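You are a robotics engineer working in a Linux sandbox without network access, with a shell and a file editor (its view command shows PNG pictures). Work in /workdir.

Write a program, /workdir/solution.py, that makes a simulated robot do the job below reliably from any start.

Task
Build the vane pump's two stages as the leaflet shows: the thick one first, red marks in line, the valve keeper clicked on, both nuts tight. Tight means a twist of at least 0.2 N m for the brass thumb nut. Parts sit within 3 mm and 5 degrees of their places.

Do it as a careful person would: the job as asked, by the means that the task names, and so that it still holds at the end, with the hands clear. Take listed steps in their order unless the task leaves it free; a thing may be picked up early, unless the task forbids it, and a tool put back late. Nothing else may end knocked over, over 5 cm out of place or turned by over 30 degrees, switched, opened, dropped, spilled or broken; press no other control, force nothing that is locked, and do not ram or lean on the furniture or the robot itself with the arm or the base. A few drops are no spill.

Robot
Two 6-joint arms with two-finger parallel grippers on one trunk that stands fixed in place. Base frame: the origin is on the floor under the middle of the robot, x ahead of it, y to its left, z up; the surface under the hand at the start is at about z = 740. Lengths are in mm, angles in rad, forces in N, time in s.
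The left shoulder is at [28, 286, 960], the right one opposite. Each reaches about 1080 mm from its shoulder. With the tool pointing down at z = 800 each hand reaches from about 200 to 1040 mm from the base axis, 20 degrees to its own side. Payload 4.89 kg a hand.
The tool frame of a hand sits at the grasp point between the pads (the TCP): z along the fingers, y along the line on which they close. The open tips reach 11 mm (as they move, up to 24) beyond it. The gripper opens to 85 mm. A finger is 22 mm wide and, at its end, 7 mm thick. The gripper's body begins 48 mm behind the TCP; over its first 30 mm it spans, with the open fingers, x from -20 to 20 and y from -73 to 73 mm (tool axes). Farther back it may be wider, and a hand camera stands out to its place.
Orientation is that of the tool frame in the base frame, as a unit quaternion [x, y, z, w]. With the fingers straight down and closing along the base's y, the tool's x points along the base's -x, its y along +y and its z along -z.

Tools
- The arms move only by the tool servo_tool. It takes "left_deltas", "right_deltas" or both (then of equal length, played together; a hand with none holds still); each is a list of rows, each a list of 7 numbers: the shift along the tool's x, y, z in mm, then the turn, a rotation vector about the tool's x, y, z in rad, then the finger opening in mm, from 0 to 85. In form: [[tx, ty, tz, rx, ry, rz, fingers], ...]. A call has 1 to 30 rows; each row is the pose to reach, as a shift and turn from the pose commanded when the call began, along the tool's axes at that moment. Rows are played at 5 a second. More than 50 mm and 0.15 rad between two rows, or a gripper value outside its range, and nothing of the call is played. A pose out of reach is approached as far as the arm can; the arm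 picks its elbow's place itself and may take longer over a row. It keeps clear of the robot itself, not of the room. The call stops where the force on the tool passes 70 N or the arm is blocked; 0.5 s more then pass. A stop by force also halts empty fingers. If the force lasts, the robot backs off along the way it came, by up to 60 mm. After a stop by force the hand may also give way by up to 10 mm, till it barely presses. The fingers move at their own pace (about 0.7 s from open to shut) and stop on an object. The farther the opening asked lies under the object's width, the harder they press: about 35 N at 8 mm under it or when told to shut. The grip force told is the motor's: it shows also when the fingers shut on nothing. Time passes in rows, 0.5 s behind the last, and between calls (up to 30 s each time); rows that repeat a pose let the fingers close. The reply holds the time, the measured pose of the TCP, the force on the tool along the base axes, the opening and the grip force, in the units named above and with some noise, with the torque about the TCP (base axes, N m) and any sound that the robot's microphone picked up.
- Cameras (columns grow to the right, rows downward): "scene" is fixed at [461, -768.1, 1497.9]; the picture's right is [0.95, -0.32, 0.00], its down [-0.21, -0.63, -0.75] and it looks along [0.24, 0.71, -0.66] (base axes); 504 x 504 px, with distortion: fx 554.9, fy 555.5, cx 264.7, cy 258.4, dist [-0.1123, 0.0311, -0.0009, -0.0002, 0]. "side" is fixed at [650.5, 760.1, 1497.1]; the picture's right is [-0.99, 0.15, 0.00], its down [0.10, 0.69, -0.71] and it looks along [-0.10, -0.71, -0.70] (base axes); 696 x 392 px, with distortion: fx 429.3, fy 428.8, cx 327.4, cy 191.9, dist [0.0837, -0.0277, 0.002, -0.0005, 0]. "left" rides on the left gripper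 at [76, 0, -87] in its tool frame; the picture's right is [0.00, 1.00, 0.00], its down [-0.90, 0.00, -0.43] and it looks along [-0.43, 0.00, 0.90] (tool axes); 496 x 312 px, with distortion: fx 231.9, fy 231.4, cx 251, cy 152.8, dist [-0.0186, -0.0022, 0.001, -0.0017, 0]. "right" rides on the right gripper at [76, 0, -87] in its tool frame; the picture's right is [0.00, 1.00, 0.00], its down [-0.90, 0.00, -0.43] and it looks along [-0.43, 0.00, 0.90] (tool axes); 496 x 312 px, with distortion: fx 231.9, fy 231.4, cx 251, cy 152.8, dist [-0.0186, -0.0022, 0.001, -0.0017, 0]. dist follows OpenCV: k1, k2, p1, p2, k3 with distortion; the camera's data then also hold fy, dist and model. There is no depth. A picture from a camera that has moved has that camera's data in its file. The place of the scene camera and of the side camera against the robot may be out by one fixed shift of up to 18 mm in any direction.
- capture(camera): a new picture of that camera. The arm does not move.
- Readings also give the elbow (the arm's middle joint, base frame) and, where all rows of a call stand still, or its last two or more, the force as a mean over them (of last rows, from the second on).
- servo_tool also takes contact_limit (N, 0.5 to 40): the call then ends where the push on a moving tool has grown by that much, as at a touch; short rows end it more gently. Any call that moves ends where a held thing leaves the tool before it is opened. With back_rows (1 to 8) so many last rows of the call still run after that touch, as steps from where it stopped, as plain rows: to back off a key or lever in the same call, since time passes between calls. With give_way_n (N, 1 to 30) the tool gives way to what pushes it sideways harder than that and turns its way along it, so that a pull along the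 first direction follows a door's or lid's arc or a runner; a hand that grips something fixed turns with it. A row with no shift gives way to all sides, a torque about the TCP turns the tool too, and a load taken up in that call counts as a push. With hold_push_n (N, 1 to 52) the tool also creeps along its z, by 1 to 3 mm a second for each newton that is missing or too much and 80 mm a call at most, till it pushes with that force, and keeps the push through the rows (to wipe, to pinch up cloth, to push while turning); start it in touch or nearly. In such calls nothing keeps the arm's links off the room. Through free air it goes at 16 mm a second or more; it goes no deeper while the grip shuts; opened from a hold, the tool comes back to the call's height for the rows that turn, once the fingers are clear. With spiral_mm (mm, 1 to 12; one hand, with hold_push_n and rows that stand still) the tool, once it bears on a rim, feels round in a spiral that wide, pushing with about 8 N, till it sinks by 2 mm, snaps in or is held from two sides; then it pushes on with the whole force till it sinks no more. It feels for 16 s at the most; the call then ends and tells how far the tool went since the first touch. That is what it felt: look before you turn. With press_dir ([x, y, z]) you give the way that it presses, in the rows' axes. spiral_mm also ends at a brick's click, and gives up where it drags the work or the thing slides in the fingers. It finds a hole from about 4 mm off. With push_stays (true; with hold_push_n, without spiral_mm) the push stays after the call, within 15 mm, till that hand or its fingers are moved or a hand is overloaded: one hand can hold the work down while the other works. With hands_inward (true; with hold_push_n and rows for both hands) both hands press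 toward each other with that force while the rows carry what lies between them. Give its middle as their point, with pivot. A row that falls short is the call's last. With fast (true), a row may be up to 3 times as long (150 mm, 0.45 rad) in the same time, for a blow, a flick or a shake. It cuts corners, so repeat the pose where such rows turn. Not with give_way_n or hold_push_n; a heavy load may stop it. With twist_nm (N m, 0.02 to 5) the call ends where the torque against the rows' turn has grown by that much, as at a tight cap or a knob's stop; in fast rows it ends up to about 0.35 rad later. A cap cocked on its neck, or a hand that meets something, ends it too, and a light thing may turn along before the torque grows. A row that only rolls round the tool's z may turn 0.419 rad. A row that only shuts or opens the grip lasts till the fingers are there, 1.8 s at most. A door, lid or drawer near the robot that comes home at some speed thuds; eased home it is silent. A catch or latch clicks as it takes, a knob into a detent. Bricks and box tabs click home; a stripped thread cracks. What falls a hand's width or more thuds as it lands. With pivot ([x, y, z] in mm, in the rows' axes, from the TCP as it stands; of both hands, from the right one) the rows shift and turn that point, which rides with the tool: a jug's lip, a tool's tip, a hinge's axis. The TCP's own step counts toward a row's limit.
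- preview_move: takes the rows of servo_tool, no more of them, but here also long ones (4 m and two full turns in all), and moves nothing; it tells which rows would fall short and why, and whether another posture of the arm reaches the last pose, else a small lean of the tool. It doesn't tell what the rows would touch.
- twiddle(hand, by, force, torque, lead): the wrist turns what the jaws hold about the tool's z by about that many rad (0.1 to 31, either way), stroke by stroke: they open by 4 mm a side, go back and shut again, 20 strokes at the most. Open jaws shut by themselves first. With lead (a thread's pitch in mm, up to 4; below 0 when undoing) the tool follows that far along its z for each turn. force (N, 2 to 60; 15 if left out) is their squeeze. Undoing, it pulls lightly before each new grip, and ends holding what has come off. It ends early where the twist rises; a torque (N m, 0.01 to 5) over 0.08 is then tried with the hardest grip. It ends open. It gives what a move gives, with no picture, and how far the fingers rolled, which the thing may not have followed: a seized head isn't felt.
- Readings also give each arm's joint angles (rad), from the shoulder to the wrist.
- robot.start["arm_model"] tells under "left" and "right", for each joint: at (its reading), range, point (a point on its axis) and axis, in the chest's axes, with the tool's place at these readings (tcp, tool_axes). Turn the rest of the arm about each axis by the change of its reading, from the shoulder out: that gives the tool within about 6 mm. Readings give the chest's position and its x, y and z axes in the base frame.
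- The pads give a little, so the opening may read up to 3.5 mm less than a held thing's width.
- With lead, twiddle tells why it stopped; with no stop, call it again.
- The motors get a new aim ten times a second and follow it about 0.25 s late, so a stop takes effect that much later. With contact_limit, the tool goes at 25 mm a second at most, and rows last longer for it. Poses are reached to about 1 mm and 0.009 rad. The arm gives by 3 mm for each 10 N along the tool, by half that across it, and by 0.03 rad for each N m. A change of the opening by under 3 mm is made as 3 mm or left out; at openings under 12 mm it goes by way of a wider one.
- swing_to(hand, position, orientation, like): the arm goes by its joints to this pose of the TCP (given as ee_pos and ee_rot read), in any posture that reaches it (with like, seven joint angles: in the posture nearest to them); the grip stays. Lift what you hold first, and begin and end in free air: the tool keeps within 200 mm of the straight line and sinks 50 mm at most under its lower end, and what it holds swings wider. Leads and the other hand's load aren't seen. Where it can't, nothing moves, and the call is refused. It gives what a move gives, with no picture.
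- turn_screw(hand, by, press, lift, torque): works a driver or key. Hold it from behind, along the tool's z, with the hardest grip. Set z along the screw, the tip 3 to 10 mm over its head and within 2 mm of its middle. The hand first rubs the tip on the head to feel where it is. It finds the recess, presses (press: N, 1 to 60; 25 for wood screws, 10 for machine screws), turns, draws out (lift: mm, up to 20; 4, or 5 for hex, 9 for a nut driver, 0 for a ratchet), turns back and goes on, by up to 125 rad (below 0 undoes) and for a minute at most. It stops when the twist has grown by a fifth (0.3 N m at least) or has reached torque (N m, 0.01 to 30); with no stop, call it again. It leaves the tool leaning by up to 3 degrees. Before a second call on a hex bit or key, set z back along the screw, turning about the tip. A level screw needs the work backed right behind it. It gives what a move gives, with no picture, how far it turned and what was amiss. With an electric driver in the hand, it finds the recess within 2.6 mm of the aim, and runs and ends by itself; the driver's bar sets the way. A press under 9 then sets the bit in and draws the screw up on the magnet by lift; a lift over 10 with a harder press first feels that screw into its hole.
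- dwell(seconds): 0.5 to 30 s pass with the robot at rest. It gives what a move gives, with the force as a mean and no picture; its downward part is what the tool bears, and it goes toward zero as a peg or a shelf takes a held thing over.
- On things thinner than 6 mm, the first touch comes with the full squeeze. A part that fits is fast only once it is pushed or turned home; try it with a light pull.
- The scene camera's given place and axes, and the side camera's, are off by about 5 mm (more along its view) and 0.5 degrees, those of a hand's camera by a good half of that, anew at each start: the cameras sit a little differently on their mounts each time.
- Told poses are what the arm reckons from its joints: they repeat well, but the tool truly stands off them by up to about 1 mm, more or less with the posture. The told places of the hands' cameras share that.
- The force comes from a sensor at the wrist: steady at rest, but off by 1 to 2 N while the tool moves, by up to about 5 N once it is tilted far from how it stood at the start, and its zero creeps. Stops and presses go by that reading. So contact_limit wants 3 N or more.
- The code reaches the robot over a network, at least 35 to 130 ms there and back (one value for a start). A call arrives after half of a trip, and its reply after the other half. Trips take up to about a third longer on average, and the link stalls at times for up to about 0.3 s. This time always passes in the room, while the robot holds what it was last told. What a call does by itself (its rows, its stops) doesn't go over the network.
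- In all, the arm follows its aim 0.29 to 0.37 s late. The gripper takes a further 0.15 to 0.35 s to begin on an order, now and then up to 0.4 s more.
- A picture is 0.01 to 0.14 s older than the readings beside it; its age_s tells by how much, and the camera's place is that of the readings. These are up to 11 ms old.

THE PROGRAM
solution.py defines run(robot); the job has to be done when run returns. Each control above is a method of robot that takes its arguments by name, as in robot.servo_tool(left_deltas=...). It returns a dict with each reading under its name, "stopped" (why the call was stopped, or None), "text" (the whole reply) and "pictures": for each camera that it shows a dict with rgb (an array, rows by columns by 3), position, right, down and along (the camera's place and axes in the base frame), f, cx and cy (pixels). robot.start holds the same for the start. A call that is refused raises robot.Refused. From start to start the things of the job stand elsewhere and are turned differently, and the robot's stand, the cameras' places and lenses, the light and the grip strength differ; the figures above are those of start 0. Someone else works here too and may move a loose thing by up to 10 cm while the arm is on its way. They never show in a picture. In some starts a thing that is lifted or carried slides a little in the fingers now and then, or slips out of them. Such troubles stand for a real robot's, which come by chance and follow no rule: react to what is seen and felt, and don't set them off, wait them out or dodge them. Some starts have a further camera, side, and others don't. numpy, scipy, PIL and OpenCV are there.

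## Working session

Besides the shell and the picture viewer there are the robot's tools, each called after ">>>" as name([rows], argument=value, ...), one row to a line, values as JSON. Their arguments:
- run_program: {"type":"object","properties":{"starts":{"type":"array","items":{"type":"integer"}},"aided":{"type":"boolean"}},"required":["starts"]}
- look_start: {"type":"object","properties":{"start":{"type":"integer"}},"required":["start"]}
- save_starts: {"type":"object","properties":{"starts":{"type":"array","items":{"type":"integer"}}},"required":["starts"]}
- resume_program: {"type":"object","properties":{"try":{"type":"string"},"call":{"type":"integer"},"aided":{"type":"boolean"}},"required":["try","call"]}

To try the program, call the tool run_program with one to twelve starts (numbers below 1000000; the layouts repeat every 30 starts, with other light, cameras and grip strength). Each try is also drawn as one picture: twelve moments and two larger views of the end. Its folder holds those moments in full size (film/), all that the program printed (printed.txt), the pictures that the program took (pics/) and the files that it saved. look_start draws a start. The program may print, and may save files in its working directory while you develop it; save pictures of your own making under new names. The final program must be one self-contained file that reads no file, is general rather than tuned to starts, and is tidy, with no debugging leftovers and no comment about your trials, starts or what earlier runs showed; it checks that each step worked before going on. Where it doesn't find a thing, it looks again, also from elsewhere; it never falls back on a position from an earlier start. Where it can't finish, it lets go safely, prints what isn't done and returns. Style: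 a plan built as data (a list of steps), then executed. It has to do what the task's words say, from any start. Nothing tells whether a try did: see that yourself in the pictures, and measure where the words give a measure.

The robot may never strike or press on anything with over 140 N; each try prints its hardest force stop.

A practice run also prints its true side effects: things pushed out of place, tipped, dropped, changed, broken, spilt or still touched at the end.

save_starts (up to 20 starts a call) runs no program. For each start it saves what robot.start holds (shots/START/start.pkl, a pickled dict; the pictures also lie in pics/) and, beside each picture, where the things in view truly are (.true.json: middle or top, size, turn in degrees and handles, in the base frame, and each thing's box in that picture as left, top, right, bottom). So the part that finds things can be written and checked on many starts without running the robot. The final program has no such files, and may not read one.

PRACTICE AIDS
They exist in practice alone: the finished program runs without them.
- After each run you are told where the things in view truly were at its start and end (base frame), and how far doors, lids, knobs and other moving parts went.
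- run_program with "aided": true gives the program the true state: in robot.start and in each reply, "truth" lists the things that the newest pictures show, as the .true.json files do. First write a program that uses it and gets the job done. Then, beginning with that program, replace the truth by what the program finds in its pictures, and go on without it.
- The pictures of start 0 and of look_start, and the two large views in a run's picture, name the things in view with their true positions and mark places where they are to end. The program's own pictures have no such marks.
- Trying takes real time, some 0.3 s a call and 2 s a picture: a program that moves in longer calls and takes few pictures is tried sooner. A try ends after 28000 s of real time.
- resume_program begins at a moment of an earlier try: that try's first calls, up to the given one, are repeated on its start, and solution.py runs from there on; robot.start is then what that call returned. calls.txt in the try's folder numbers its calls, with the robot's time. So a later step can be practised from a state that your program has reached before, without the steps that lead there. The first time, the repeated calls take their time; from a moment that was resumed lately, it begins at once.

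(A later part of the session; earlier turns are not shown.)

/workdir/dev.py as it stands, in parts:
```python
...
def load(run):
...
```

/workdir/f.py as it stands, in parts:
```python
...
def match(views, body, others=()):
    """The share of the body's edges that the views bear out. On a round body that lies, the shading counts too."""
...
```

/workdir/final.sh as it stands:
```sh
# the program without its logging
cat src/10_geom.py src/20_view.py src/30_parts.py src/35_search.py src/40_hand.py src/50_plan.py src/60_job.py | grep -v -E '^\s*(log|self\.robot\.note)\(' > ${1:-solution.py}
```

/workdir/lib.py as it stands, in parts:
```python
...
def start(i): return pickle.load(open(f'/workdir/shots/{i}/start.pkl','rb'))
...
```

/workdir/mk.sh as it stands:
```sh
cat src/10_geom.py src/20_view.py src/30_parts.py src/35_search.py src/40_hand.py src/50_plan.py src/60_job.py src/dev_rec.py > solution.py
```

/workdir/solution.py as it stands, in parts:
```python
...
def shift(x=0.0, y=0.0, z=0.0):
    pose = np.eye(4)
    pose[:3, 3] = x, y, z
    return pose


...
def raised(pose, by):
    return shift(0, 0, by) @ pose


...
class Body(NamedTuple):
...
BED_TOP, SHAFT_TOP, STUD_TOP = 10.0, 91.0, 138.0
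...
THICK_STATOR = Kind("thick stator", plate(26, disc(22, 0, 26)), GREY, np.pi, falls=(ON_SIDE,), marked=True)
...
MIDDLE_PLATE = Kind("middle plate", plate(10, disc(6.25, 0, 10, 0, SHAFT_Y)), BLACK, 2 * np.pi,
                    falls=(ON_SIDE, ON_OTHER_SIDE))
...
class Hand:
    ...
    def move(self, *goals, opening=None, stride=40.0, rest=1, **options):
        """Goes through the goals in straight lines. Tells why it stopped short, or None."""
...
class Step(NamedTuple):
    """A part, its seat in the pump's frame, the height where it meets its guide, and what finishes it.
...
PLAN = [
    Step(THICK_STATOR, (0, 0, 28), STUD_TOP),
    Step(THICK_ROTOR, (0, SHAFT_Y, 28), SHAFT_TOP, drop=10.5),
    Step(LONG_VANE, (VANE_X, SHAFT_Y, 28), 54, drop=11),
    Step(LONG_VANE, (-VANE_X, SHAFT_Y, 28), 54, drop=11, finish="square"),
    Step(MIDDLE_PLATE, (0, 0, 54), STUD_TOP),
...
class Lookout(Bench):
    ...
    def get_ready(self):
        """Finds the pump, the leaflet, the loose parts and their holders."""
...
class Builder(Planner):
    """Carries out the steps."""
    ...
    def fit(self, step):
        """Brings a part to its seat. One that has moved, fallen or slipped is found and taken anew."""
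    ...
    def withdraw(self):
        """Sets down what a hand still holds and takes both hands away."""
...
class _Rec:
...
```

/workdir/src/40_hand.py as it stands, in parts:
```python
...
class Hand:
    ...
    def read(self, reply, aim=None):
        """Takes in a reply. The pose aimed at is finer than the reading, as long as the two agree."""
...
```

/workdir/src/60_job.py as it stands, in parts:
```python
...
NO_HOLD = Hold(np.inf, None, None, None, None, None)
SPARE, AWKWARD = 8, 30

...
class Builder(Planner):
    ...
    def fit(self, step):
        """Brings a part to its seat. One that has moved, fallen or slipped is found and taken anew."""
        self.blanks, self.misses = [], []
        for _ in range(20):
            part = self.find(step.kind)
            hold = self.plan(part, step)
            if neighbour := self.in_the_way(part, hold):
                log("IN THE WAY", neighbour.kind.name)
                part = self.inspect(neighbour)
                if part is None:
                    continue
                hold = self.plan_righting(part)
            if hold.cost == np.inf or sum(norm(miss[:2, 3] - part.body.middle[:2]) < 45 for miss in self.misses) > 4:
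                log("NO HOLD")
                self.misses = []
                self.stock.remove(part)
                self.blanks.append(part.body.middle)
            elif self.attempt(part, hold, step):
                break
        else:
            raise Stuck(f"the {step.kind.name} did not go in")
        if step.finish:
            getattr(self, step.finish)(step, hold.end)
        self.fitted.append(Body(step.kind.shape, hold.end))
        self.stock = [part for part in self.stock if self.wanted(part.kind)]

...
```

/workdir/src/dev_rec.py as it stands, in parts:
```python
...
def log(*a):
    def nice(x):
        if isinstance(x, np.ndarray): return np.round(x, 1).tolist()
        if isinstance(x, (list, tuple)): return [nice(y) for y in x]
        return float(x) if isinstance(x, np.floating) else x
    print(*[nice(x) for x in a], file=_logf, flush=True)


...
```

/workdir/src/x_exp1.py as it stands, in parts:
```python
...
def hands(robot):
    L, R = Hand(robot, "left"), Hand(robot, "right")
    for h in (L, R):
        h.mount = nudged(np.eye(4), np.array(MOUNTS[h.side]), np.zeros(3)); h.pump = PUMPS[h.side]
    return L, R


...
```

```bash
cd /workdir; sed -n 204,240p runs/044_start54/log.txt | cut -c1-200; cat t30.py; python3 t30.py 044_start54 700 712 | cut -c1-220
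```

```text
gauge [-0.2, -0.1, -0.0] [-0.0, 0.1, 0.0] 0.45 TRUE [-1.1, 1.5, -0.4] yaw -21 tilt 0
gauge [0.2, -0.1, -0.0] [0.0, -0.6, -0.0] 0.26 TRUE [-1.3, 1.4, -0.4] yaw -21 tilt 0
lower False [0.0, 0.0, -2.0] [-1.2, 0.3, 1.8] []
placed 2 [-0.1, -0.0, 0.6] 0.52 TRUE [-0.5, 1.3, 0.0] yaw -21 tilt 0
===== spacer sleeve call 695
inspect spacer sleeve 0.6 0 [809.3, 4.1, 753.5] lead 0.38 TRUE [-0.3, 0.9, -0.5] yaw 64 tilt 0
hold right 1.8 seat width 14 tool [-0.0, 0.0, 36.9] [0.0, 0.0, -1.0]
hover 0.74 [-0.4, -0.3, 0.0]
descent [0.0, 0.0, 0.0] [-0.1, 0.5, -1.0]
grip 13.5 dz 0.0 24.8 [-0.0, 0.6, -1.0]
  ! 707 stopped in row 4 (right hand): the force on the tool passed its limit at 70 N (the readings are from after the stop); the commanded pose is now the measured one []
gauge [0.5, -0.1, 0.5] [-0.0, -0.1, 0.0] 0.07 TRUE [0.2, 0.6, -11.1] yaw 115 tilt 0
SLIPPED [721.2, 104.9, 927.4]
placed 2 [0.7, 0.3, 5.9] 0.03 TRUE [-0.6, -70.7, 0.0] yaw -21 tilt 0
placed 5 [0.3, -0.0, 4.4] -0.01 TRUE [-0.6, -70.7, 0.0] yaw -21 tilt 0
inspect spacer sleeve 0.6 0 [809.3, 4.4, 753.6] lead 0.39 TRUE [-0.3, 0.6, -0.6] yaw 55 tilt 0
inspect spacer sleeve 0.6 0 [809.3, 4.3, 753.8] lead 0.39 TRUE [-0.3, 0.7, -0.8] yaw 55 tilt 0
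hold right 1.8 seat width 14 tool [-0.0, 0.0, 36.9] [0.0, 0.0, -1.0]
hover 0.72 [-0.4, -0.2, 0.0]
descent [0.0, 0.0, 0.0] [-0.6, 0.9, -1.0]
grip 13.2 dz 0.0 27.2 [-0.6, 0.9, -1.0]
gauge [-0.8, -0.2, -0.7] [0.0, -0.2, -0.0] 0.57 TRUE [-0.6, 1.1, -1.5] yaw 114 tilt 0
gauge [-0.3, -0.1, 0.4] [0.0, -0.7, 0.0] 0.34 TRUE [-0.3, 1.1, -0.9] yaw 114 tilt 0
lower True [0.5, 1.0, 0.8] [-1.2, 1.2, -0.4] []
placed 2 [0.6, 0.3, 0.8] 0.53 TRUE [-0.6, 1.3, 0.0] yaw 114 tilt 0
===== oil baffle call 752
inspect oil baffle 0.81 0 [820.4, -153.5, 756.3] lead 2.21 TRUE [-0.4, 1.5, -0.3] yaw -180 tilt 0
hold right 4.0 seat width 44 tool [-0.0, 0.0, 21.9] [0.0, 0.0, -1.0]
hover 0.8 [0.3, 0.5, 0.0]
descent [0.0, 0.0, -1.2] [-0.7, 0.8, -0.9]
grip 43.9 dz -1.2 34.8 [-0.8, 0.9, -0.7]
gauge [-0.4, -0.2, 0.3] [-0.0, -0.0, 0.0] 0.75 TRUE [-0.8, 0.8, -0.3] yaw -179 tilt 0
gauge [0.0, -0.0, -0.0] [0.0, 0.0, -0.0] 0.67 TRUE [-0.8, 0.3, -0.4] yaw -180 tilt 1
lower True [0.2, 0.9, 0.1] [-1.2, 0.9, -0.6] []
placed 2 [-0.3, -0.6, 0.9] 0.66 TRUE [-0.6, 0.3, 0.0] yaw -180 tilt 0
===== thumb nut call 777
inspect thumb nut 0.81 0 [661.0, -246.0, 748.7] lead 0.42 
import sys, numpy as np
from dev import *
R=load(sys.argv[1]); k=0; out=[]
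for n,kw,r in R[1:]:
    if n=='note': out.append((k,'note',kw['label'],kw.get('name'))); continue
    k+=1
    side='left' if 'left_deltas' in kw or kw.get('camera')=='left' or kw.get('hand')=='left' else 'right'
    rows=kw.get(side+'_deltas')
    out.append((k,n,side,len(rows) if rows else '',np.round(rows[-1],2).tolist() if rows else '',r.get(side+'_ee_pos'),(r.get('stopped') or '')[:90],[l[:150] for l in r.get('text','').split('\n') if 'short' in l or 'reach' in l]))
lo,hi=int(sys.argv[2]),int(sys.argv[3])
for o in out:
    if lo<=o[0]<=hi: print(*o)
700 servo_tool right 9 [-45.96, 19.7, -0.05, 0.0, 0.0, -0.81, 85.0] [855.1, -40.8, 855.9]  []
701 capture right   None  []
702 servo_tool right 21 [-0.42, 64.67, 36.83, -0.0, -0.0, 1.84, 22.0] [809.0, 4.5, 818.9]  []
702 note hover spacer sleeve
703 capture right   None  []
704 servo_tool right 1 [0.21, -0.16, 23.83, 0.0, 0.0, 0.01, 22.0] [809.3, 4.6, 794.9]  []
705 servo_tool right 6 [-0.0, 0.0, 18.0, 0.0, 0.0, 0.0, 22.0] [809.3, 5.0, 777.0]  []
706 servo_tool right 3 [0.0, 0.0, 0.0, 0.0, 0.0, 0.0, 5.0] [809.3, 5.0, 777.0]  []
707 servo_tool right 5 [0.0, 0.0, -25.0, 0.0, 0.0, 0.0, 5.0] [809.1, 4.7, 788.3] stopped in row 4 (right hand): the force on the tool passed its limit at 70 N (the reading []
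707 note held spacer sleeve
708 capture right   None  []
709 servo_tool right 15 [131.83, -26.8, -138.34, -0.0, -0.0, -1.05, 5.0] [720.5, 105.0, 927.3]  []
710 servo_tool right 3 [0.0, 0.0, 0.0, -0.0, -0.0, -0.0, 13.0] [720.5, 105.0, 927.3]  []
711 servo_tool right 4 [0.03, 0.0, -32.0, -0.0, -0.0, -0.0, 13.0] [720.2, 104.7, 959.3]  []
711 note placed spacer sleeve
712 servo_tool right 6 [0.37, -65.11, 9.42, 0.0, -0.0, -0.0, 85.0] [719.8, 39.8, 949.9]  []
```

```bash
cd /workdir; python3 - <<'E'
from dev import *
R=[x for x in load('044_start54') if x[0]!='note']
for k in (706,707,708,709):
    r=R[k][2]; print(k,[l for l in r['text'].split('\n') if l.startswith(('time','right_ft','right_grip','right_finger','right_ee_pos','right_moment','heard','stopped'))],[ (t['centre'],t['tilt'],t['yaw']) for t in r.get('truth',[]) if 'sleeve' in t['name']])
E
cat runs/04[4]_*/log.txt runs/02[48]_*/log.txt | awk '/^gauge/{for(i=1;i<=NF;i++) if($i ~ /\]$/){n++; if(n==2){print $(i+1); break}}; n=0}' | sort -n | head -30 | tr '\n' ' '; grep -h "passed its limit" runs/*/log.txt | wc -l;  grep -B3 -A2 "passed its limit" runs/0[234]*/log.txt | cut -c1-170 | head -60
```

```text
706 ['time: 1398.2', 'right_ee_pos: [809.3, 5.0, 777.0]', 'right_ft_force: [0.0, 0.6, -1.1]', 'right_moment: [-0.08, 0.0, -0.01]', 'right_grip_width: 13.5', 'right_finger_force: 24.8'] [([809.0, 5.0, 753.0], 0, 64.0), ([720.0, 34.0, 847.0], 0, -21.0)]
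707 ['time: 1399.4', 'right_ee_pos: [809.1, 4.7, 788.3]', 'right_ft_force: [-0.5, 0.8, -1.4]', 'right_moment: [-0.11, -0.08, 0.0]', 'right_grip_width: 13.2', 'right_finger_force: 0.0', 'stopped in row 4 (right hand): the force on the tool passed its limit at 70 N (the readings are from after the stop); the commanded pose is now the measured one'] [([809.0, 5.0, 753.0], 0, 55.0), ([720.0, 34.0, 847.0], 0, -21.0)]
708 [] [([809.0, 5.0, 753.0], 0, 55.0), ([720.0, 34.0, 847.0], 0, -21.0)]
709 ['time: 1403.3', 'right_ee_pos: [720.5, 105.0, 927.3]', 'right_ft_force: [-0.3, 0.4, -1.2]', 'right_moment: [-0.05, -0.05, 0.01]', 'right_grip_width: 5.0', 'right_finger_force: 0.1'] [([809.0, 5.0, 753.0], 0, 55.0), ([720.0, 34.0, 847.0], 0, -21.0)]
0.07 0.13 0.14 0.17 0.18 0.2 0.22 0.22 0.23 0.23 0.23 0.23 0.24 0.24 0.24 0.25 0.25 0.26 0.26 0.26 0.26 0.27 0.27 0.27 0.27 0.27 0.28 0.28 0.28 0.28 5
runs/020_start17/log.txt-inspect short vane 0.48 90 [616.9, 29.6, 742.5] TRUE [-2.9, 1.4, -0.5] yaw -179 tilt 90
runs/020_start17/log.txt-hold left 310.3 ['to', [604.2, 114.3, 742.5], 0.0] width 12.0 tool [0.0, 23.1, 1.3] [-0.0, -1.0, -0.0]
runs/020_start17/log.txt-hover 0.34 [-0.2, -0.1, 0.0]
runs/020_start17/log.txt:  ! 400 stopped in row 1 (left hand): the force on the tool passed its limit at 70 N (the readings are from after the stop); the commanded pose i
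runs/020_start17/log.txt-descent stopped [0.4, 0.0, 16.0] [1.1, -1.3, 0.7]
runs/020_start17/log.txt-inspect short vane 0.44 90 [616.9, 29.3, 742.5] TRUE [-2.9, 1.7, -0.5] yaw -178 tilt 90
--
runs/021_start20/log.txt-inspect exhaust valve 0.43 0 [645.6, -57.8, 755.6] lead 0.04 
runs/021_start20/log.txt-inspect exhaust valve 0.57 0 [645.2, -57.7, 756.3] closer 2 0.23 
runs/021_start20/log.txt-hold right 9.1 seat width 12 tool [5.0, 0.0, 30.6] [-0.2, 0.0, -0.98]
runs/021_start20/log.txt:  ! 461 stopped in row 15 (right hand): the force on the tool passed its limit at 71 N (the readings are from after the stop); the commanded pose
runs/021_start20/log.txt-hover 0.56 [0.3, -0.1, 0.0]
runs/021_start20/log.txt-grip 12.5 dz -0.5 27.3 [1.0, -0.3, 0.1]
--
runs/022_start25/log.txt-hover 0.27 [-0.5, -3.2, 0.0]
runs/022_start25/log.txt-inspect thin stator 0.45 84 [612.8, 85.4, 769.7] lead 0.4 TRUE [-42.8, -15.4, 11.3] yaw 179 tilt 0
runs/022_start25/log.txt-hold right 410.2 ['to', [647.8, 284.6, 773.6], 0.0] width 18.0 tool [18.6, 17.3, 9.0] [-0.53, -0.85, 0.0]
runs/022_start25/log.txt:  ! 460 stopped in row 8 (right hand): the force on the tool passed its limit at 70 N (the readings are from after the stop); the commanded pose 
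runs/022_start25/log.txt-inspect thin stator 0.42 84 [612.8, 88.2, 769.6] lead 0.36 TRUE [-42.8, -18.2, 11.4] yaw 179 tilt 0
runs/022_start25/log.txt-hold left 409.5 ['to', [647.8, 275.6, 773.6], 0.0] width 18.0 tool [18.6, 17.3, 9.0] [-0.53, -0.85, 0.0]
runs/022_start25/log.txt:  ! 472 stopped in row 8 (left hand): the force on the tool passed its limit at 70 N (the readings are from after the stop); the commanded pose i
runs/022_start25/log.txt-inspect thin stator 0.4 84 [612.7, 80.8, 769.8] lead 0.36 TRUE [-42.7, -10.8, 11.2] yaw 179 tilt 0
runs/022_start25/log.txt-hold left 397.2 ['to', [644.5, 272.3, 773.6], 0.0] width 18.0 tool [-14.2, 24.4, 9.0] [-0.16, -0.99, 0.0]
--
runs/044_start54/log.txt-hover 0.74 [-0.4, -0.3, 0.0]
runs/044_start54/log.txt-descent [0.0, 0.0, 0.0] [-0.1, 0.5, -1.0]
runs/044_start54/log.txt-grip 13.5 dz 0.0 24.8 [-0.0, 0.6, -1.0]
runs/044_start54/log.txt:  ! 707 stopped in row 4 (right hand): the force on the tool passed its limit at 70 N (the readings are from after the stop); the commanded pose 
runs/044_start54/log.txt-gauge [0.5, -0.1, 0.5] [-0.0, -0.1, 0.0] 0.07 TRUE [0.2, 0.6, -11.1] yaw 115 tilt 0
runs/044_start54/log.txt-SLIPPED [721.2, 104.9, 927.4]
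```

```bash
cd /workdir; python3 - <<'E'
import glob,re
rows=[]
for f in sorted(glob.glob('runs/0[2-4]*/log.txt')):
    L=open(f).read().split('\n')
    for i,l in enumerate(L):
        m=re.match(r'hold (left|right) (-?[\d.]+) (\S+)',l)
        if m and float(m[2])>45:
            seq=[]
            for k in L[i+1:i+12]:
                if k.startswith(('inspect','hold','=====')): break
                seq.append('FORCE' if 'passed its limit' in k else ' '.join(k.split()[:2]) if k.startswith('descent st') else k.split()[0])
            prev=[k for k in L[max(0,i-4):i] if k.startswith('inspect')][-1:]
            rows.append((float(m[2]),f[5:-8],m[3][:5],' '.join(seq),prev[0][8:60] if prev else ''))
for r in sorted(rows): print(*r)
E
```

```text
Traceback (most recent call last):
  File "<stdin>", line 11, in <module>
IndexError: list index out of range
```

```bash
cd /workdir; python3 - <<'E'
import glob,re
rows=[]
for f in sorted(glob.glob('runs/0[2-4]*/log.txt')):
    L=[l for l in open(f).read().split('\n') if l.strip()]
    for i,l in enumerate(L):
        m=re.match(r'hold (left|right) (-?[\d.]+) (\S+)',l)
        if m and float(m[2])>45:
            seq=[]
            for k in L[i+1:i+12]:
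                if k.startswith(('inspect','hold','=====')): break
                seq.append('FORCE' if 'passed its limit' in k else '_'.join(k.split()[:2]) if k.startswith('descent st') else k.split()[0])
            prev=[k for k in L[max(0,i-4):i] if k.startswith('inspect')][-1:]
            rows.append((float(m[2]),f[5:-8],m[3][:5],' '.join(seq),'|',prev[0][8:35] if prev else ''))
for r in sorted(rows): print(*r)
E
```

```text
45.4 023_start1 seat hover grip gauge gauge lower placed | oil baffle 0.7 18 [741.6, -
51.0 021_start15 ['to' hover grip gauge down | exhaust valve 0.47 111 [421
51.7 021_start22 ['to' hover grip gauge down | exhaust valve 0.43 111 [642
56.3 020_start18 ['to' hover grip gauge down | short vane 0.45 90 [489.7, 
59.9 020_start15 ['to' hover grip | short vane 0.45 90 [460.3, 
62.5 020_start15 ['to' hover grip | short vane 0.46 91 [459.6, 
63.5 020_start18 ['to' hover descent_stopped | short vane 0.63 0 [648.7, -
64.9 020_start15 ['to' hover descent_stopped | short vane 0.47 90 [460.1, 
65.1 020_start15 ['to' hover grip | short vane 0.43 90 [460.2, 
71.9 021_start18 ['to' hover grip gauge down | exhaust valve 0.41 111 [657
72.4 023_start3 ['to' hover grip gauge down | end plate 0.78 172 [700.9, 
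79.1 020_start20 ['to' hover descent_stopped | spacer sleeve 0.43 88 [619.
80.4 020_start15 ['to' hover grip | short vane 0.43 90 [459.4, 
82.1 020_start15 ['to' hover descent_stopped | short vane 0.46 90 [460.0, 
82.3 020_start15 ['to' hover grip | short vane 0.44 90 [459.3, 
82.3 020_start20 ['to' hover grip | spacer sleeve 0.42 90 [619.
83.7 020_start18 seat hover grip gauge down DRILL | short vane 0.6 0 [648.5, -3
86.7 022_start28 ['to' hover grip | thick rotor 0.34 72 [382.0,
87.5 022_start28 ['to' hover | thick rotor 0.3 72 [382.2, 
87.6 020_start21 ['to' hover | spacer sleeve 0.51 76 [612.
87.8 022_start28 ['to' hover | thick rotor 0.35 72 [381.8,
88.2 022_start28 ['to' hover grip | thick rotor 0.29 72 [382.3,
89.2 022_start28 ['to' hover | thick rotor 0.31 72 [382.0,
90.0 020_start15 ['to' hover grip | short vane 0.49 90 [459.4, 
90.5 022_start28 ['to' hover grip | thick rotor 0.29 72 [382.0,
92.1 022_start28 ['to' hover grip | thick rotor 0.3 72 [382.4, 
92.2 022_start28 ['to' hover grip | thick rotor 0.31 72 [382.3,
92.6 022_start28 ['to' hover grip | thick rotor 0.32 72 [381.9,
92.8 022_start28 ['to' hover | thick rotor 0.37 72 [381.9,
93.8 022_start28 ['to' hover | thick rotor 0.34 72 [382.1,
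94.3 022_start28 ['to' hover grip | thick rotor 0.33 72 [382.2,
94.6 022_start28 ['to' hover grip | thick rotor 0.35 72 [382.3,
95.0 022_start25 ['to' hover | thin stator 0.41 84 [612.9,
95.1 022_start28 ['to' hover grip | thick rotor 0.28 72 [382.4,
96.0 020_start21 ['to' hover | spacer sleeve 0.51 73 [612.
96.7 020_start15 ['to' hover descent_stopped | short vane 0.47 90 [459.3, 
100.0 020_start15 ['to' hover DRILL | short vane 0.51 92 [458.7, 
101.0 020_start21 ['to' hover descent_stopped | spacer sleeve 0.46 72 [613.
102.3 020_start15 ['to' hover grip | short vane 0.48 90 [459.4, 
102.6 020_start15 ['to' hover grip | short vane 0.48 90 [459.4, 
105.1 020_start21 ['to' hover | spacer sleeve 0.5 73 [613.3
108.5 020_start22 ['to' hover grip gauge down | short vane 0.65 71 [472.6, 
110.2 020_start21 ['to' hover | spacer sleeve 0.43 72 [613.
111.9 020_start22 ['to' hover grip | spacer sleeve 0.41 91 [568.
114.2 020_start21 ['to' hover descent_stopped | spacer sleeve 0.45 72 [613.
114.7 020_start17 ['to' hover grip | spacer sleeve 0.49 87 [722.
116.2 020_start21 ['to' hover descent_stopped | spacer sleeve 0.43 72 [613.
116.6 023_start25 seat hover descent_stopped | middle plate 0.65 0 [470.7,
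116.8 023_start25 seat hover descent_stopped | middle plate 0.62 0 [470.8,
117.0 020_start15 ['to' hover | spacer sleeve 0.44 86 [569.
118.1 020_start17 ['to' hover descent_stopped | spacer sleeve 0.49 83 [722.
118.3 023_start25 seat hover descent_stopped | middle plate 0.65 0 [470.8,
124.2 020_start15 ['to' hover | spacer sleeve 0.49 87 [570.
133.6 020_start20 ['to' hover grip | spacer sleeve 0.45 90 [619.
135.2 020_start22 ['to' hover | spacer sleeve 0.51 86 [570.
135.8 023_start25 seat hover descent_stopped | middle plate 0.62 0 [470.7,
138.3 020_start21 ['to' hover | spacer sleeve 0.42 73 [613.
138.5 020_start21 ['to' hover descent_stopped | spacer sleeve 0.43 73 [613.
138.5 023_start25 seat hover descent_stopped | middle plate 0.65 0 [470.8,
139.7 023_start25 seat hover descent_stopped | middle plate 0.62 0 [470.9,
140.0 023_start25 seat hover descent_stopped | middle plate 0.63 0 [470.9,
141.4 023_start25 seat hover grip gauge gauge lower spiral placed | middle plate 0.62 0 [470.9,
141.5 020_start21 ['to' hover | spacer sleeve 0.42 72 [613.
143.7 020_start17 ['to' hover descent_stopped | spacer sleeve 0.49 82 [722.
144.6 020_start17 ['to' hover descent_stopped | spacer sleeve 0.46 85 [721.
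145.9 020_start21 ['to' hover descent_stopped | spacer sleeve 0.52 74 [611.
146.0 020_start20 ['to' hover | spacer sleeve 0.44 88 [621.
146.4 020_start21 ['to' hover | spacer sleeve 0.43 72 [613.
147.4 020_start21 ['to' hover descent_stopped | spacer sleeve 0.52 74 [612.
148.4 020_start15 ['to' hover descent_stopped | spacer sleeve 0.46 85 [570.
149.2 020_start20 ['to' hover descent_stopped | spacer sleeve 0.52 86 [621.
149.9 020_start21 ['to' hover descent_stopped | spacer sleeve 0.51 74 [611.
152.9 020_start17 ['to' hover descent_stopped | spacer sleeve 0.47 86 [722.
154.0 020_start21 ['to' hover descent_stopped | spacer sleeve 0.48 75 [611.
158.6 020_start20 ['to' hover | spacer sleeve 0.56 83 [621.
159.9 020_start22 ['to' hover | spacer sleeve 0.48 85 [570.
160.6 020_start21 ['to' hover descent_stopped DRILL | spacer sleeve 0.44 72 [613.
160.6 023_start25 seat NO seek seek | middle plate 0.61 0 [471.0,
167.0 020_start17 ['to' hover grip | spacer sleeve 0.51 84 [722.
171.6 020_start17 ['to' hover descent_stopped | spacer sleeve 0.45 85 [721.
177.7 020_start20 ['to' hover descent_stopped | spacer sleeve 0.42 88 [619.
178.9 020_start20 ['to' hover | spacer sleeve 0.58 82 [621.
182.0 020_start15 ['to' hover | spacer sleeve 0.49 84 [570.
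182.0 020_start17 ['to' hover descent_stopped | spacer sleeve 0.5 83 [722.0
182.1 020_start20 ['to' hover | spacer sleeve 0.55 84 [621.
182.9 020_start22 ['to' hover descent_stopped | spacer sleeve 0.47 87 [570.
184.9 020_start17 ['to' hover descent_stopped | spacer sleeve 0.5 83 [722.0
187.2 020_start20 ['to' hover grip | spacer sleeve 0.43 88 [619.
190.3 020_start15 ['to' hover grip | spacer sleeve 0.45 87 [570.
190.5 020_start22 ['to' hover grip | spacer sleeve 0.56 90 [570.
196.6 020_start15 ['to' hover descent_stopped | spacer sleeve 0.45 89 [570.
197.2 020_start17 ['to' hover grip | spacer sleeve 0.42 86 [720.
198.4 020_start17 ['to' hover descent_stopped | spacer sleeve 0.46 85 [721.
200.8 020_start17 ['to' hover descent_stopped | spacer sleeve 0.46 85 [721.
202.3 020_start20 ['to' hover | spacer sleeve 0.56 83 [621.
208.7 020_start20 ['to' hover | spacer sleeve 0.47 88 [620.
209.5 020_start22 ['to' hover | spacer sleeve 0.62 89 [570.
209.7 020_start17 ['to' hover descent_stopped | spacer sleeve 0.52 83 [722.
210.2 020_start20 ['to' hover | spacer sleeve 0.62 90 [621.
211.4 020_start17 ['to' hover | spacer sleeve 0.5 84 [722.0
211.4 020_start22 ['to' hover grip | spacer sleeve 0.43 89 [568.
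213.9 020_start22 ['to' hover | spacer sleeve 0.49 85 [570.
215.1 020_start22 ['to' hover | spacer sleeve 0.62 90 [570.
215.5 020_start20 ['to' hover descent_stopped | spacer sleeve 0.48 89 [620.
216.4 020_start17 ['to' hover | spacer sleeve 0.49 84 [721.
218.8 020_start15 ['to' hover descent_stopped | spacer sleeve 0.49 86 [570.
219.3 020_start15 ['to' hover descent_stopped | spacer sleeve 0.47 84 [570.
221.5 020_start20 ['to' hover DRILL | spacer sleeve 0.46 87 [620.
221.6 020_start20 ['to' hover | spacer sleeve 0.56 88 [621.
223.6 020_start20 ['to' hover | spacer sleeve 0.66 79 [621.
224.2 020_start17 ['to' hover descent_stopped | spacer sleeve 0.54 83 [722.
224.8 020_start15 ['to' hover grip | spacer sleeve 0.44 86 [570.
226.4 020_start17 ['to' hover descent_stopped | spacer sleeve 0.48 84 [722.
226.8 020_start22 ['to' hover descent_stopped | spacer sleeve 0.5 86 [570.3
226.9 020_start20 ['to' hover grip | spacer sleeve 0.52 84 [621.
228.4 020_start17 ['to' hover descent_stopped | short vane 0.49 90 [616.6, 
228.7 020_start22 ['to' hover | spacer sleeve 0.63 91 [570.
230.0 020_start20 ['to' hover descent_stopped | spacer sleeve 0.52 86 [621.
231.0 020_start20 ['to' hover | spacer sleeve 0.55 84 [621.
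231.6 020_start20 ['to' hover descent_stopped | spacer sleeve 0.5 87 [621.3
232.2 020_start17 ['to' hover | spacer sleeve 0.49 82 [721.
232.7 020_start22 ['to' hover | spacer sleeve 0.49 86 [570.
232.9 020_start15 ['to' hover grip | spacer sleeve 0.45 88 [570.
233.5 020_start20 ['to' hover descent_stopped | spacer sleeve 0.49 88 [621.
235.4 020_start17 ['to' hover descent_stopped | spacer sleeve 0.49 83 [722.
236.5 020_start17 ['to' hover descent_stopped | short vane 0.43 90 [616.8, 
236.7 020_start15 ['to' hover descent_stopped | spacer sleeve 0.44 88 [570.
237.7 020_start15 ['to' hover descent_stopped | spacer sleeve 0.49 88 [570.
237.8 020_start20 ['to' hover grip | spacer sleeve 0.57 84 [621.
238.1 020_start17 ['to' hover descent_stopped | short vane 0.47 90 [616.5, 
238.8 020_start22 ['to' hover descent_stopped | spacer sleeve 0.49 85 [570.
239.7 020_start17 ['to' hover descent_stopped | spacer sleeve 0.52 84 [721.
240.1 020_start17 ['to' hover | spacer sleeve 0.54 84 [722.
241.2 020_start17 ['to' hover descent_stopped | spacer sleeve 0.49 84 [722.
241.4 020_start17 ['to' hover descent_stopped | spacer sleeve 0.51 86 [722.
241.7 020_start17 ['to' hover | spacer sleeve 0.49 82 [722.
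242.2 020_start20 ['to' hover descent_stopped | spacer sleeve 0.55 84 [621.
242.6 020_start17 ['to' hover | spacer sleeve 0.5 81 [721.8
242.7 020_start17 ['to' hover | spacer sleeve 0.65 80 [722.
243.8 020_start22 ['to' hover grip | spacer sleeve 0.49 84 [570.
244.3 020_start20 ['to' hover | spacer sleeve 0.52 85 [621.
244.5 020_start17 ['to' hover grip | spacer sleeve 0.44 86 [721.
246.2 020_start17 ['to' hover descent_stopped | short vane 0.48 90 [616.5, 
247.9 020_start20 ['to' hover grip | spacer sleeve 0.51 86 [621.
249.3 020_start15 ['to' hover | spacer sleeve 0.5 83 [570.6
250.2 020_start17 ['to' hover grip | spacer sleeve 0.49 84 [722.
251.8 020_start20 ['to' hover descent_stopped DRILL | spacer sleeve 0.55 84 [621.
252.1 020_start22 ['to' hover descent_stopped DRILL | spacer sleeve 0.54 85 [570.
253.3 020_start20 ['to' hover descent_stopped | spacer sleeve 0.51 85 [621.
253.4 020_start15 ['to' hover DRILL | spacer sleeve 0.49 84 [570.
258.5 020_start15 ['to' hover grip | spacer sleeve 0.47 88 [570.
259.9 020_start17 ['to' hover descent_stopped | short vane 0.47 90 [616.6, 
260.3 020_start17 ['to' hover descent_stopped DRILL | spacer sleeve 0.51 84 [722.
260.6 020_start17 ['to' hover descent_stopped | spacer sleeve 0.51 86 [722.
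262.3 020_start17 ['to' hover descent_stopped DRILL | spacer sleeve 0.51 84 [722.
269.1 020_start17 ['to' hover descent_stopped | short vane 0.46 90 [616.7, 
271.3 022_start25 ['to' hover | thin stator 0.44 84 [612.7,
286.8 020_start17 ['to' hover descent_stopped | short vane 0.47 90 [616.5, 
288.0 020_start17 ['to' hover | short vane 0.47 90 [616.7, 
290.8 021_start18 ['to' hover | spacer sleeve 0.33 0 [604.3
292.5 021_start18 ['to' hover | spacer sleeve 0.3 0 [604.3,
298.7 020_start17 ['to' hover descent_stopped | short vane 0.44 90 [616.5, 
305.3 020_start17 ['to' hover descent_stopped | short vane 0.44 90 [616.6, 
306.6 020_start17 ['to' hover descent_stopped DRILL | short vane 0.44 90 [616.9, 
307.4 020_start17 ['to' hover | short vane 0.46 90 [616.7, 
309.6 020_start17 ['to' hover descent_stopped | short vane 0.44 90 [616.7, 
310.3 020_start17 ['to' hover FORCE descent_stopped | short vane 0.48 90 [616.9, 
313.3 022_start25 ['to' hover | thin stator 0.46 90 [608.7,
397.2 022_start25 ['to' hover descent_stopped | thin stator 0.4 84 [612.7, 
399.8 022_start25 ['to' hover descent_stopped | thin stator 0.43 86 [610.8,
401.7 022_start25 ['to' hover descent_stopped | thin stator 0.41 84 [612.6,
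405.0 022_start25 ['to' hover descent_stopped | thin stator 0.43 84 [612.8,
406.2 022_start25 ['to' hover | thin stator 0.49 84 [612.4,
409.5 022_start25 ['to' FORCE | thin stator 0.42 84 [612.8,
410.2 022_start25 ['to' FORCE | thin stator 0.45 84 [612.8,
414.6 022_start25 ['to' hover | thin stator 0.43 84 [612.7,
418.1 022_start25 ['to' hover descent_stopped | thin stator 0.44 84 [612.6,
420.2 022_start25 ['to'  | thin stator 0.41 84 [612.8,
420.2 022_start25 ['to' hover descent_stopped | thin stator 0.43 84 [612.8,
421.0 022_start25 ['to' hover descent_stopped | thin stator 0.41 84 [612.6,
```

```bash
cd /workdir; python3 - <<'E'
def sub(f,a,b):
    s=open(f).read(); assert s.count(a)==1,(f,a,s.count(a)); open(f,'w').write(s.replace(a,b))
J='src/60_job.py'
sub(J,'SPARE, AWKWARD = 8, 30','SPARE, AWKWARD, HOPELESS = 8, 30, 160')
sub(J,'if hold.cost == np.inf or sum(','if hold.cost > HOPELESS or sum(')
E
cat src/dev_drill.py; cat src/x_run.py; ls runs/030_start0; tail -5 runs/030_start0/printed.txt; sed -n 95,104p runs/030_start0/calls.txt | cut -c1-200
```

```text
# ---- development drill: the hand drops parts on purpose, to practise finding them again
_rng = None


class _Done(Exception):
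    pass


def _drop(b, hand, step, seat):
    goal = raised(seat, STUD_TOP + 12 - step.seat[2]) @ inv(hand.held.pose)
    b.park(next(other for other in b.hands if other is not hand))
    b.busy = hand
    poses = [hand.pose]
    for corner in b.route(hand, goal):
        poses += hand.line(poses[-1], corner, 40)
    poses = poses[1:]
    k = int(_rng.integers(0, max(1, len(poses) - 1)))
    tilt = _rng.choice([0, _rng.uniform(0.2, 0.5)]) * _rng.choice([-1, 1]) * (step.kind.shape.radius < 40)
    first = max(0, k - 3)
    poses = [pose @ turn(tilt * Y) for pose in poses]
    hand.move(*poses[:first + 1], rest=0)
    last = poses[first + 1:k + 3] or poses[-1:]
    rows = [[*s[:3, 3].tolist(), *turn_of(s).tolist(), min(85, hand.asked + 16 * (first + 1 + i >= k))] for i, s in enumerate(inv(hand.pose) @ p for p in last)]
    rows += rows[-1:]
    hand.held = None
    hand.read(b.robot.servo_tool(**{f"{hand.side}_deltas": rows}))
    hand.grip(hand.asked)
    hand.move(hand.pose @ turn(-tilt * Y))
    log("DROP row", k, "of", len(poses), "tilt", round(float(tilt), 2))
    raise Slipped


class _Driller(Builder):
    drops = 0
    done = ()

    @property
    def fixtures(self):
        return super().fixtures + list(self.done)

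    def insert(self, hand, step, seat):
        if self.drops:
            self.drops -= 1
            _drop(self, hand, step, seat)
        if MODE == "A":
            self.set_aside(hand, step.kind)
            self.done += (self.stock.pop().body,)
            raise _Done
        return super().insert(hand, step, seat)

    def fit(self, step):
        self.drops = int(_rng.random() < CHANCE.get(step.kind.name, 0))
        if MODE == "B":
            return super().fit(step)
        try:
            if self.drops:
                super().fit(step)
        except _Done:
            log("DRILL OK", step.kind.name)
        except Stuck as trouble:
            log("DRILL FAILED", step.kind.name, trouble, truth_all(step.kind))
            self.withdraw()


Builder = _Driller
_run2 = run


def run(robot):
    global _rng
    _rng = np.random.default_rng([SEED, int(robot.start["pictures"]["left"]["rgb"].sum())])
    _run2(robot)


def up(pose, z):
    return shift(0, 0, z - pose[2, 3]) @ pose


def run(robot):
    hands = [Hand(robot, side) for side in ("left", "right")]
    views = [View(hand, robot.start["pictures"][hand.side]) for hand in hands]
    pump = max((refine(views, body) for body in search(views, PUMP, TABLE, (650, 0), (350, 450), 3)), key=lambda b: match(views, b))
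    x, y = pump.pose[:2, 3]
    hands[1].move(shift(350, -450, 1050) @ DOWN)
    for hand, columns in zip(hands, ((110, 300), (-60, -240, -420))):
        hand.move(up(shift(x, y, 0) @ DOWN, 1000), opening=85)
        for yaw, pitch in ((0, 0), (0, 0.445), (0, -0.6), (1.57, 0), (-1.57, 0)):
            hand.move(placed(x, y, 910, yaw) @ turn(pitch * Y) @ DOWN, rest=2)
            robot.note("calib", side=hand.side)
            hand.look()
        for k, dy in enumerate(columns):
            for dx in (-200, -60, 80)[::(-1) ** k]:
                hand.move(shift(x + dx, y + dy, 930) @ DOWN, rest=2)
                robot.note("survey", side=hand.side)
                hand.look()
        hand.move(shift(x - 100, y + dy, 1000) @ DOWN, shift(350, 450 * hand.sign, 1050) @ DOWN)
calls.txt
film
film.png
log.txt
pics
printed.txt
rec.pkl
solution.py
  File "solution.py", line 1620, in fit
    part = self.find(step.kind)
  File "solution.py", line 1250, in find
    raise Stuck(f"no {kind.name} was found")
<run_path>.Stuck: no middle plate was found
95 208.7 s servo_tool
96 210.5 s servo_tool
97 212.3 s servo_tool
98 212.4 s capture
99 216.8 s servo_tool
100 218.6 s servo_tool
101 220.2 s servo_tool
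102 224.2 s servo_tool
103 224.3 s capture
104 226.7 s servo_tool
```

```bash
cd /workdir; cut -c1-170 runs/030_start0/log.txt | tail -22; tail -32 runs/030_start0/solution.py
```

```text
descent [0.0, 0.0, 0.0] [0.3, -0.0, 0.7]
grip 58.1 dz 0.0 28.9 [0.3, -0.1, 1.3]
gauge [-0.3, 0.1, -0.3] [0.0, 0.2, -0.1] 0.67 TRUE [0.5, -2.1, 0.3] yaw 0 tilt 0
gauge [-0.1, -0.0, 2.6] [-0.0, -0.2, 0.1] 0.7 TRUE [0.5, -0.4, -0.0] yaw 0 tilt 0
lower True [-1.1, 0.3, 89.8] [1.0, -0.6, -4.2] []
spiral [-0.4, -0.3, 9.7] [0.3, -0.1, -3.9] 
lower True [-0.2, 0.1, 1.3] [0.6, -0.4, -4.7] []
placed 2 [0.6, 0.1, -0.3] 0.74 TRUE [0.2, -0.9, 0.0] yaw 1 tilt 0
inspect middle plate 0.65 0 [712.4, 252.1, 745.3] lead 0.65 TRUE [-0.4, -1.1, -0.3] yaw 0 tilt 0
hold left 2.7 seat width 58 tool [-0.0, 0.0, 21.7] [0.0, 0.0, -1.0]
hover 0.71 [0.2, 0.0, 0.0]
descent [0.0, 0.0, 0.0] [0.7, -0.5, 0.2]
grip 58.1 dz 0.0 29.1 [0.4, -0.7, 0.8]
gauge [-0.0, 0.1, 0.7] [-0.0, 0.4, -0.1] 0.73 TRUE [-1.4, -1.5, 0.4] yaw 0 tilt 0
  ! 99 stopped in row 19 (left hand): the held thing left the tool; the commanded pose is now the measured one []
SLIPPED [669.8, 21.5, 914.0]
placed 2 [1.2, -0.2, 0.0] 0.17 TRUE [92.2, 100.1, -30.0] yaw 174 tilt 90
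placed 5 [0.2, 0.2, 0.7] 0.12 TRUE [92.2, 100.1, -30.0] yaw 174 tilt 90
inspect middle plate 0.02 0 [730.2, 266.8, 745.0] lead 0.02 TRUE [31.8, -145.8, 24.0] yaw -5 tilt 90
seek False [] ['TRUE', [[[762.0, 121.0, 769.0], 90]]]
seek False [] ['TRUE', [[[762.0, 121.0, 769.0], 90]]]
seek True [] ['TRUE', [[[762.0, 121.0, 769.0], 90]]]
    if hold.cost == np.inf:
        return ["hold none"]
    return ["hold", hold.hand.side, round(hold.cost, 1), "seat" if hold.to_seat else ("to", hold.end[:3, 3], round(hold.end[2, 2], 1)), "width", round(hold.width, 1), "tool", hold.tool[:3, 3], hold.tool[:3, 2].round(2).tolist()]


_read = Hand.read


def _reading(self, reply, aim=None):
    self.reply, self.force = reply, np.array(reply.get(f"{self.side}_mean force", reply[f"{self.side}_ft_force"]))
    return _read(self, reply, aim)


Hand.read = _reading


def run(robot):
    robot = _Rec(robot)
    robot._put = lambda *a: None
    PLAN[:] = [Step(THICK_STATOR, (0, 0, 28), STUD_TOP), Step(MIDDLE_PLATE, (0, 0, 54), STUD_TOP), Step(THIN_STATOR, (0, 0, 64), STUD_TOP),
               Step(THIN_ROTOR, (0, SHAFT_Y, 64), SHAFT_TOP, 10.5), Step(LONG_VANE, (14.3, SHAFT_Y, 64), 82, 11)]
    b = Builder(robot)
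    b.get_ready()
    for step in PLAN:
        b.fit(step)
    hand = b.busy
    seat = b.pump.pose @ shift(14.3, SHAFT_Y, 64)
    goal = min((seat @ turn(s * Z) @ pinch(21 * Z, 0, 5) for s in (0, np.pi)), key=lambda p: abs(hand.posture(p).roll))
    goal = shift(*(seat[:3, 0] * 3.2)) @ goal
    b.travel(hand, raised(goal, 20), 13)
    _pickle.dump(dict(side=hand.side, frame=hand.frame, goal=goal, seat=seat), open("rig.pkl", "wb"))
    print(hand.side, robot.n, repr(hand.frame.round(5).tolist()), repr(goal.round(5).tolist()), repr(seat.round(5).tolist()))
```

```bash
cd /workdir; cat > src/x_edge.py <<'E'


def run(robot):
    robot = _Rec(robot)
    PLAN[:] = [Step(THICK_STATOR, (0, 0, 28), STUD_TOP), Step(MIDDLE_PLATE, (0, 0, 54), STUD_TOP)]
    b = Builder(robot)
    b.hands[0].move(raised(b.hands[0].pose, 100), opening=85)
    b.get_ready()
    b.fitted = [Body(THICK_STATOR.shape, b.pump.pose @ shift(0, 0, 28))]
    try:
        b.fit(PLAN[1])
    except Stuck as e:
        log("STUCK", e)
    b.withdraw()
E
sh mk.sh; cat src/x_edge.py >> solution.py
```

```text
(no output)
```

>>> resume_program(try="030_start0", call=101, aided=true)

```text
start 0: the program crashed; ended at 222 s after 1 calls; force stops 0; side effects: none; picture: runs/045_start0/film.png
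truly, at the start (base frame, mm): thick stator middle [794.0, 77.0, 753.0], turned 89.0 degrees; thick rotor middle [742.0, 375.0, 753.0], turned -115.0 degrees; long vane middle [483.0, -172.0, 761.0], turned -73.0 degrees; long vane middle [495.0, -210.0, 761.0], turned -73.0 degrees; thin stator middle [489.0, 97.0, 749.0], turned 104.0 degrees; thin rotor middle [610.0, 193.0, 749.0], turned -106.0 degrees; short vane middle [609.0, -363.0, 749.0], turned -20.0 degrees; short vane middle [676.0, -195.0, 749.0], turned 0.0 degrees; black middle plate middle [712.0, 251.0, 745.0], turned 8.0 degrees; silver end plate middle [527.0, 326.0, 755.0], turned 4.0 degrees; exhaust valve middle [487.0, 0.0, 745.0], turned 132.0 degrees; inlet strainer middle [808.0, -395.0, 755.0], turned 89.0 degrees; blue oil baffle middle [753.0, -270.0, 756.0], turned -108.0 degrees; spacer sleeve middle [578.0, 56.0, 753.0], turned -20.0 degrees; spacer sleeve middle [666.0, -376.0, 753.0], turned 99.0 degrees; valve keeper middle [610.0, -221.0, 746.0], turned 62.0 degrees
truly, at the end (base frame, mm): thick stator middle [670.0, 20.0, 781.0], turned -89.0 degrees; thick rotor middle [742.0, 375.0, 753.0], turned -115.0 degrees; long vane middle [483.0, -172.0, 761.0], turned -73.0 degrees; long vane middle [495.0, -210.0, 761.0], turned -73.0 degrees; thin stator middle [489.0, 97.0, 749.0], turned 104.0 degrees; thin rotor middle [610.0, 193.0, 749.0], turned -106.0 degrees; short vane middle [609.0, -363.0, 749.0], turned -20.0 degrees; short vane middle [676.0, -195.0, 749.0], turned 0.0 degrees; black middle plate middle [762.0, 121.0, 769.0], turned 84.0 degrees; silver end plate middle [527.0, 326.0, 755.0], turned 4.0 degrees; exhaust valve middle [487.0, 0.0, 745.0], turned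 132.0 degrees; inlet strainer middle [808.0, -395.0, 755.0], turned 89.0 degrees; blue oil baffle middle [753.0, -270.0, 756.0], turned -108.0 degrees; spacer sleeve middle [578.0, 56.0, 753.0], turned -20.0 degrees; spacer sleeve middle [666.0, -376.0, 753.0], turned 99.0 degrees; valve keeper middle [610.0, -221.0, 746.0], turned 62.0 degrees
Traceback (most recent call last):
  File "solution.py", line 1826, in run
    b.get_ready()
    ~~~~~~~~~~~^^
  File "solution.py", line 1173, in get_ready
    self.find_pump()
    ~~~~~~~~~~~~~~^^
  File "solution.py", line 1128, in find_pump
    views = [View(hand, self.robot.start["pictures"][hand.side]) for hand in self.hands]
                        ~~~~~~~~~~~~~~~~~~~~~~~~~~~~^^^^^^^^^^^
KeyError: 'left'
```

```bash
cd /workdir; cut -c1-200 runs/045_start0/log.txt; tail -5 runs/045_start0/printed.txt
```

```text
    ~~~~~~~~~~~~~~^^
  File "solution.py", line 1128, in find_pump
    views = [View(hand, self.robot.start["pictures"][hand.side]) for hand in self.hands]
                        ~~~~~~~~~~~~~~~~~~~~~~~~~~~~^^^^^^^^^^^
KeyError: 'left'
```

```bash
cd /workdir; python3 - <<'E'
s=open('src/x_edge.py').read()
s=s.replace('''    b.get_ready()
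''','''    robot.start["pictures"] = {h.side: robot._r.capture(camera=h.side)["pictures"][h.side] for h in b.hands}
    b.get_ready()
''')
open('src/x_edge.py','w').write(s)
E
sh mk.sh; cat src/x_edge.py >> solution.py
```

```text
(no output)
```

>>> resume_program(try="030_start0", call=101, aided=true)

```text
start 0: the program ran to its end; ended at 517 s after 137 calls; force stops 0; side effects: none; picture: runs/046_start0/film.png
truly, at the start (base frame, mm): thick stator middle [794.0, 77.0, 753.0], turned 89.0 degrees; thick rotor middle [742.0, 375.0, 753.0], turned -115.0 degrees; long vane middle [483.0, -172.0, 761.0], turned -73.0 degrees; long vane middle [495.0, -210.0, 761.0], turned -73.0 degrees; thin stator middle [489.0, 97.0, 749.0], turned 104.0 degrees; thin rotor middle [610.0, 193.0, 749.0], turned -106.0 degrees; short vane middle [609.0, -363.0, 749.0], turned -20.0 degrees; short vane middle [676.0, -195.0, 749.0], turned 0.0 degrees; black middle plate middle [712.0, 251.0, 745.0], turned 8.0 degrees; silver end plate middle [527.0, 326.0, 755.0], turned 4.0 degrees; exhaust valve middle [487.0, 0.0, 745.0], turned 132.0 degrees; inlet strainer middle [808.0, -395.0, 755.0], turned 89.0 degrees; blue oil baffle middle [753.0, -270.0, 756.0], turned -108.0 degrees; spacer sleeve middle [578.0, 56.0, 753.0], turned -20.0 degrees; spacer sleeve middle [666.0, -376.0, 753.0], turned 99.0 degrees; valve keeper middle [610.0, -221.0, 746.0], turned 62.0 degrees
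truly, at the end (base frame, mm): thick stator middle [670.0, 20.0, 781.0], turned -89.0 degrees; thick rotor middle [742.0, 375.0, 753.0], turned -115.0 degrees; long vane middle [483.0, -172.0, 761.0], turned -73.0 degrees; long vane middle [495.0, -210.0, 761.0], turned -73.0 degrees; thin stator middle [489.0, 97.0, 749.0], turned 104.0 degrees; thin rotor middle [610.0, 193.0, 749.0], turned -106.0 degrees; short vane middle [609.0, -363.0, 749.0], turned -20.0 degrees; short vane middle [676.0, -195.0, 749.0], turned 0.0 degrees; black middle plate middle [762.0, 121.0, 769.0], turned 84.0 degrees; silver end plate middle [527.0, 326.0, 755.0], turned 4.0 degrees; exhaust valve middle [487.0, 0.0, 745.0], turned 132.0 degrees; inlet strainer middle [808.0, -395.0, 755.0], turned 89.0 degrees; blue oil baffle middle [753.0, -270.0, 756.0], turned -108.0 degrees; spacer sleeve middle [578.0, 56.0, 753.0], turned -20.0 degrees; spacer sleeve middle [666.0, -376.0, 753.0], turned 99.0 degrees; valve keeper middle [610.0, -221.0, 746.0], turned 62.0 degrees
```

```bash
cd /workdir; cut -c1-200 runs/046_start0/log.txt; tail -5 runs/046_start0/printed.txt
```

```text
holders [[500.7, -228.8, 740.6], [753.0, -269.2, 740.0]] 16
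seek False [[[421.7, -330.1, 769.0], 0.13, 90]] ['TRUE', [[[762.0, 121.0, 769.0], 90]]]
inspect middle plate 0.2 90 [416.6, -309.7, 768.8] lead 0.11 TRUE [345.4, 430.7, 0.2] yaw -6 tilt 90
seek True [] ['TRUE', [[[762.0, 121.0, 769.0], 90]]]
STUCK no middle plate was found
```

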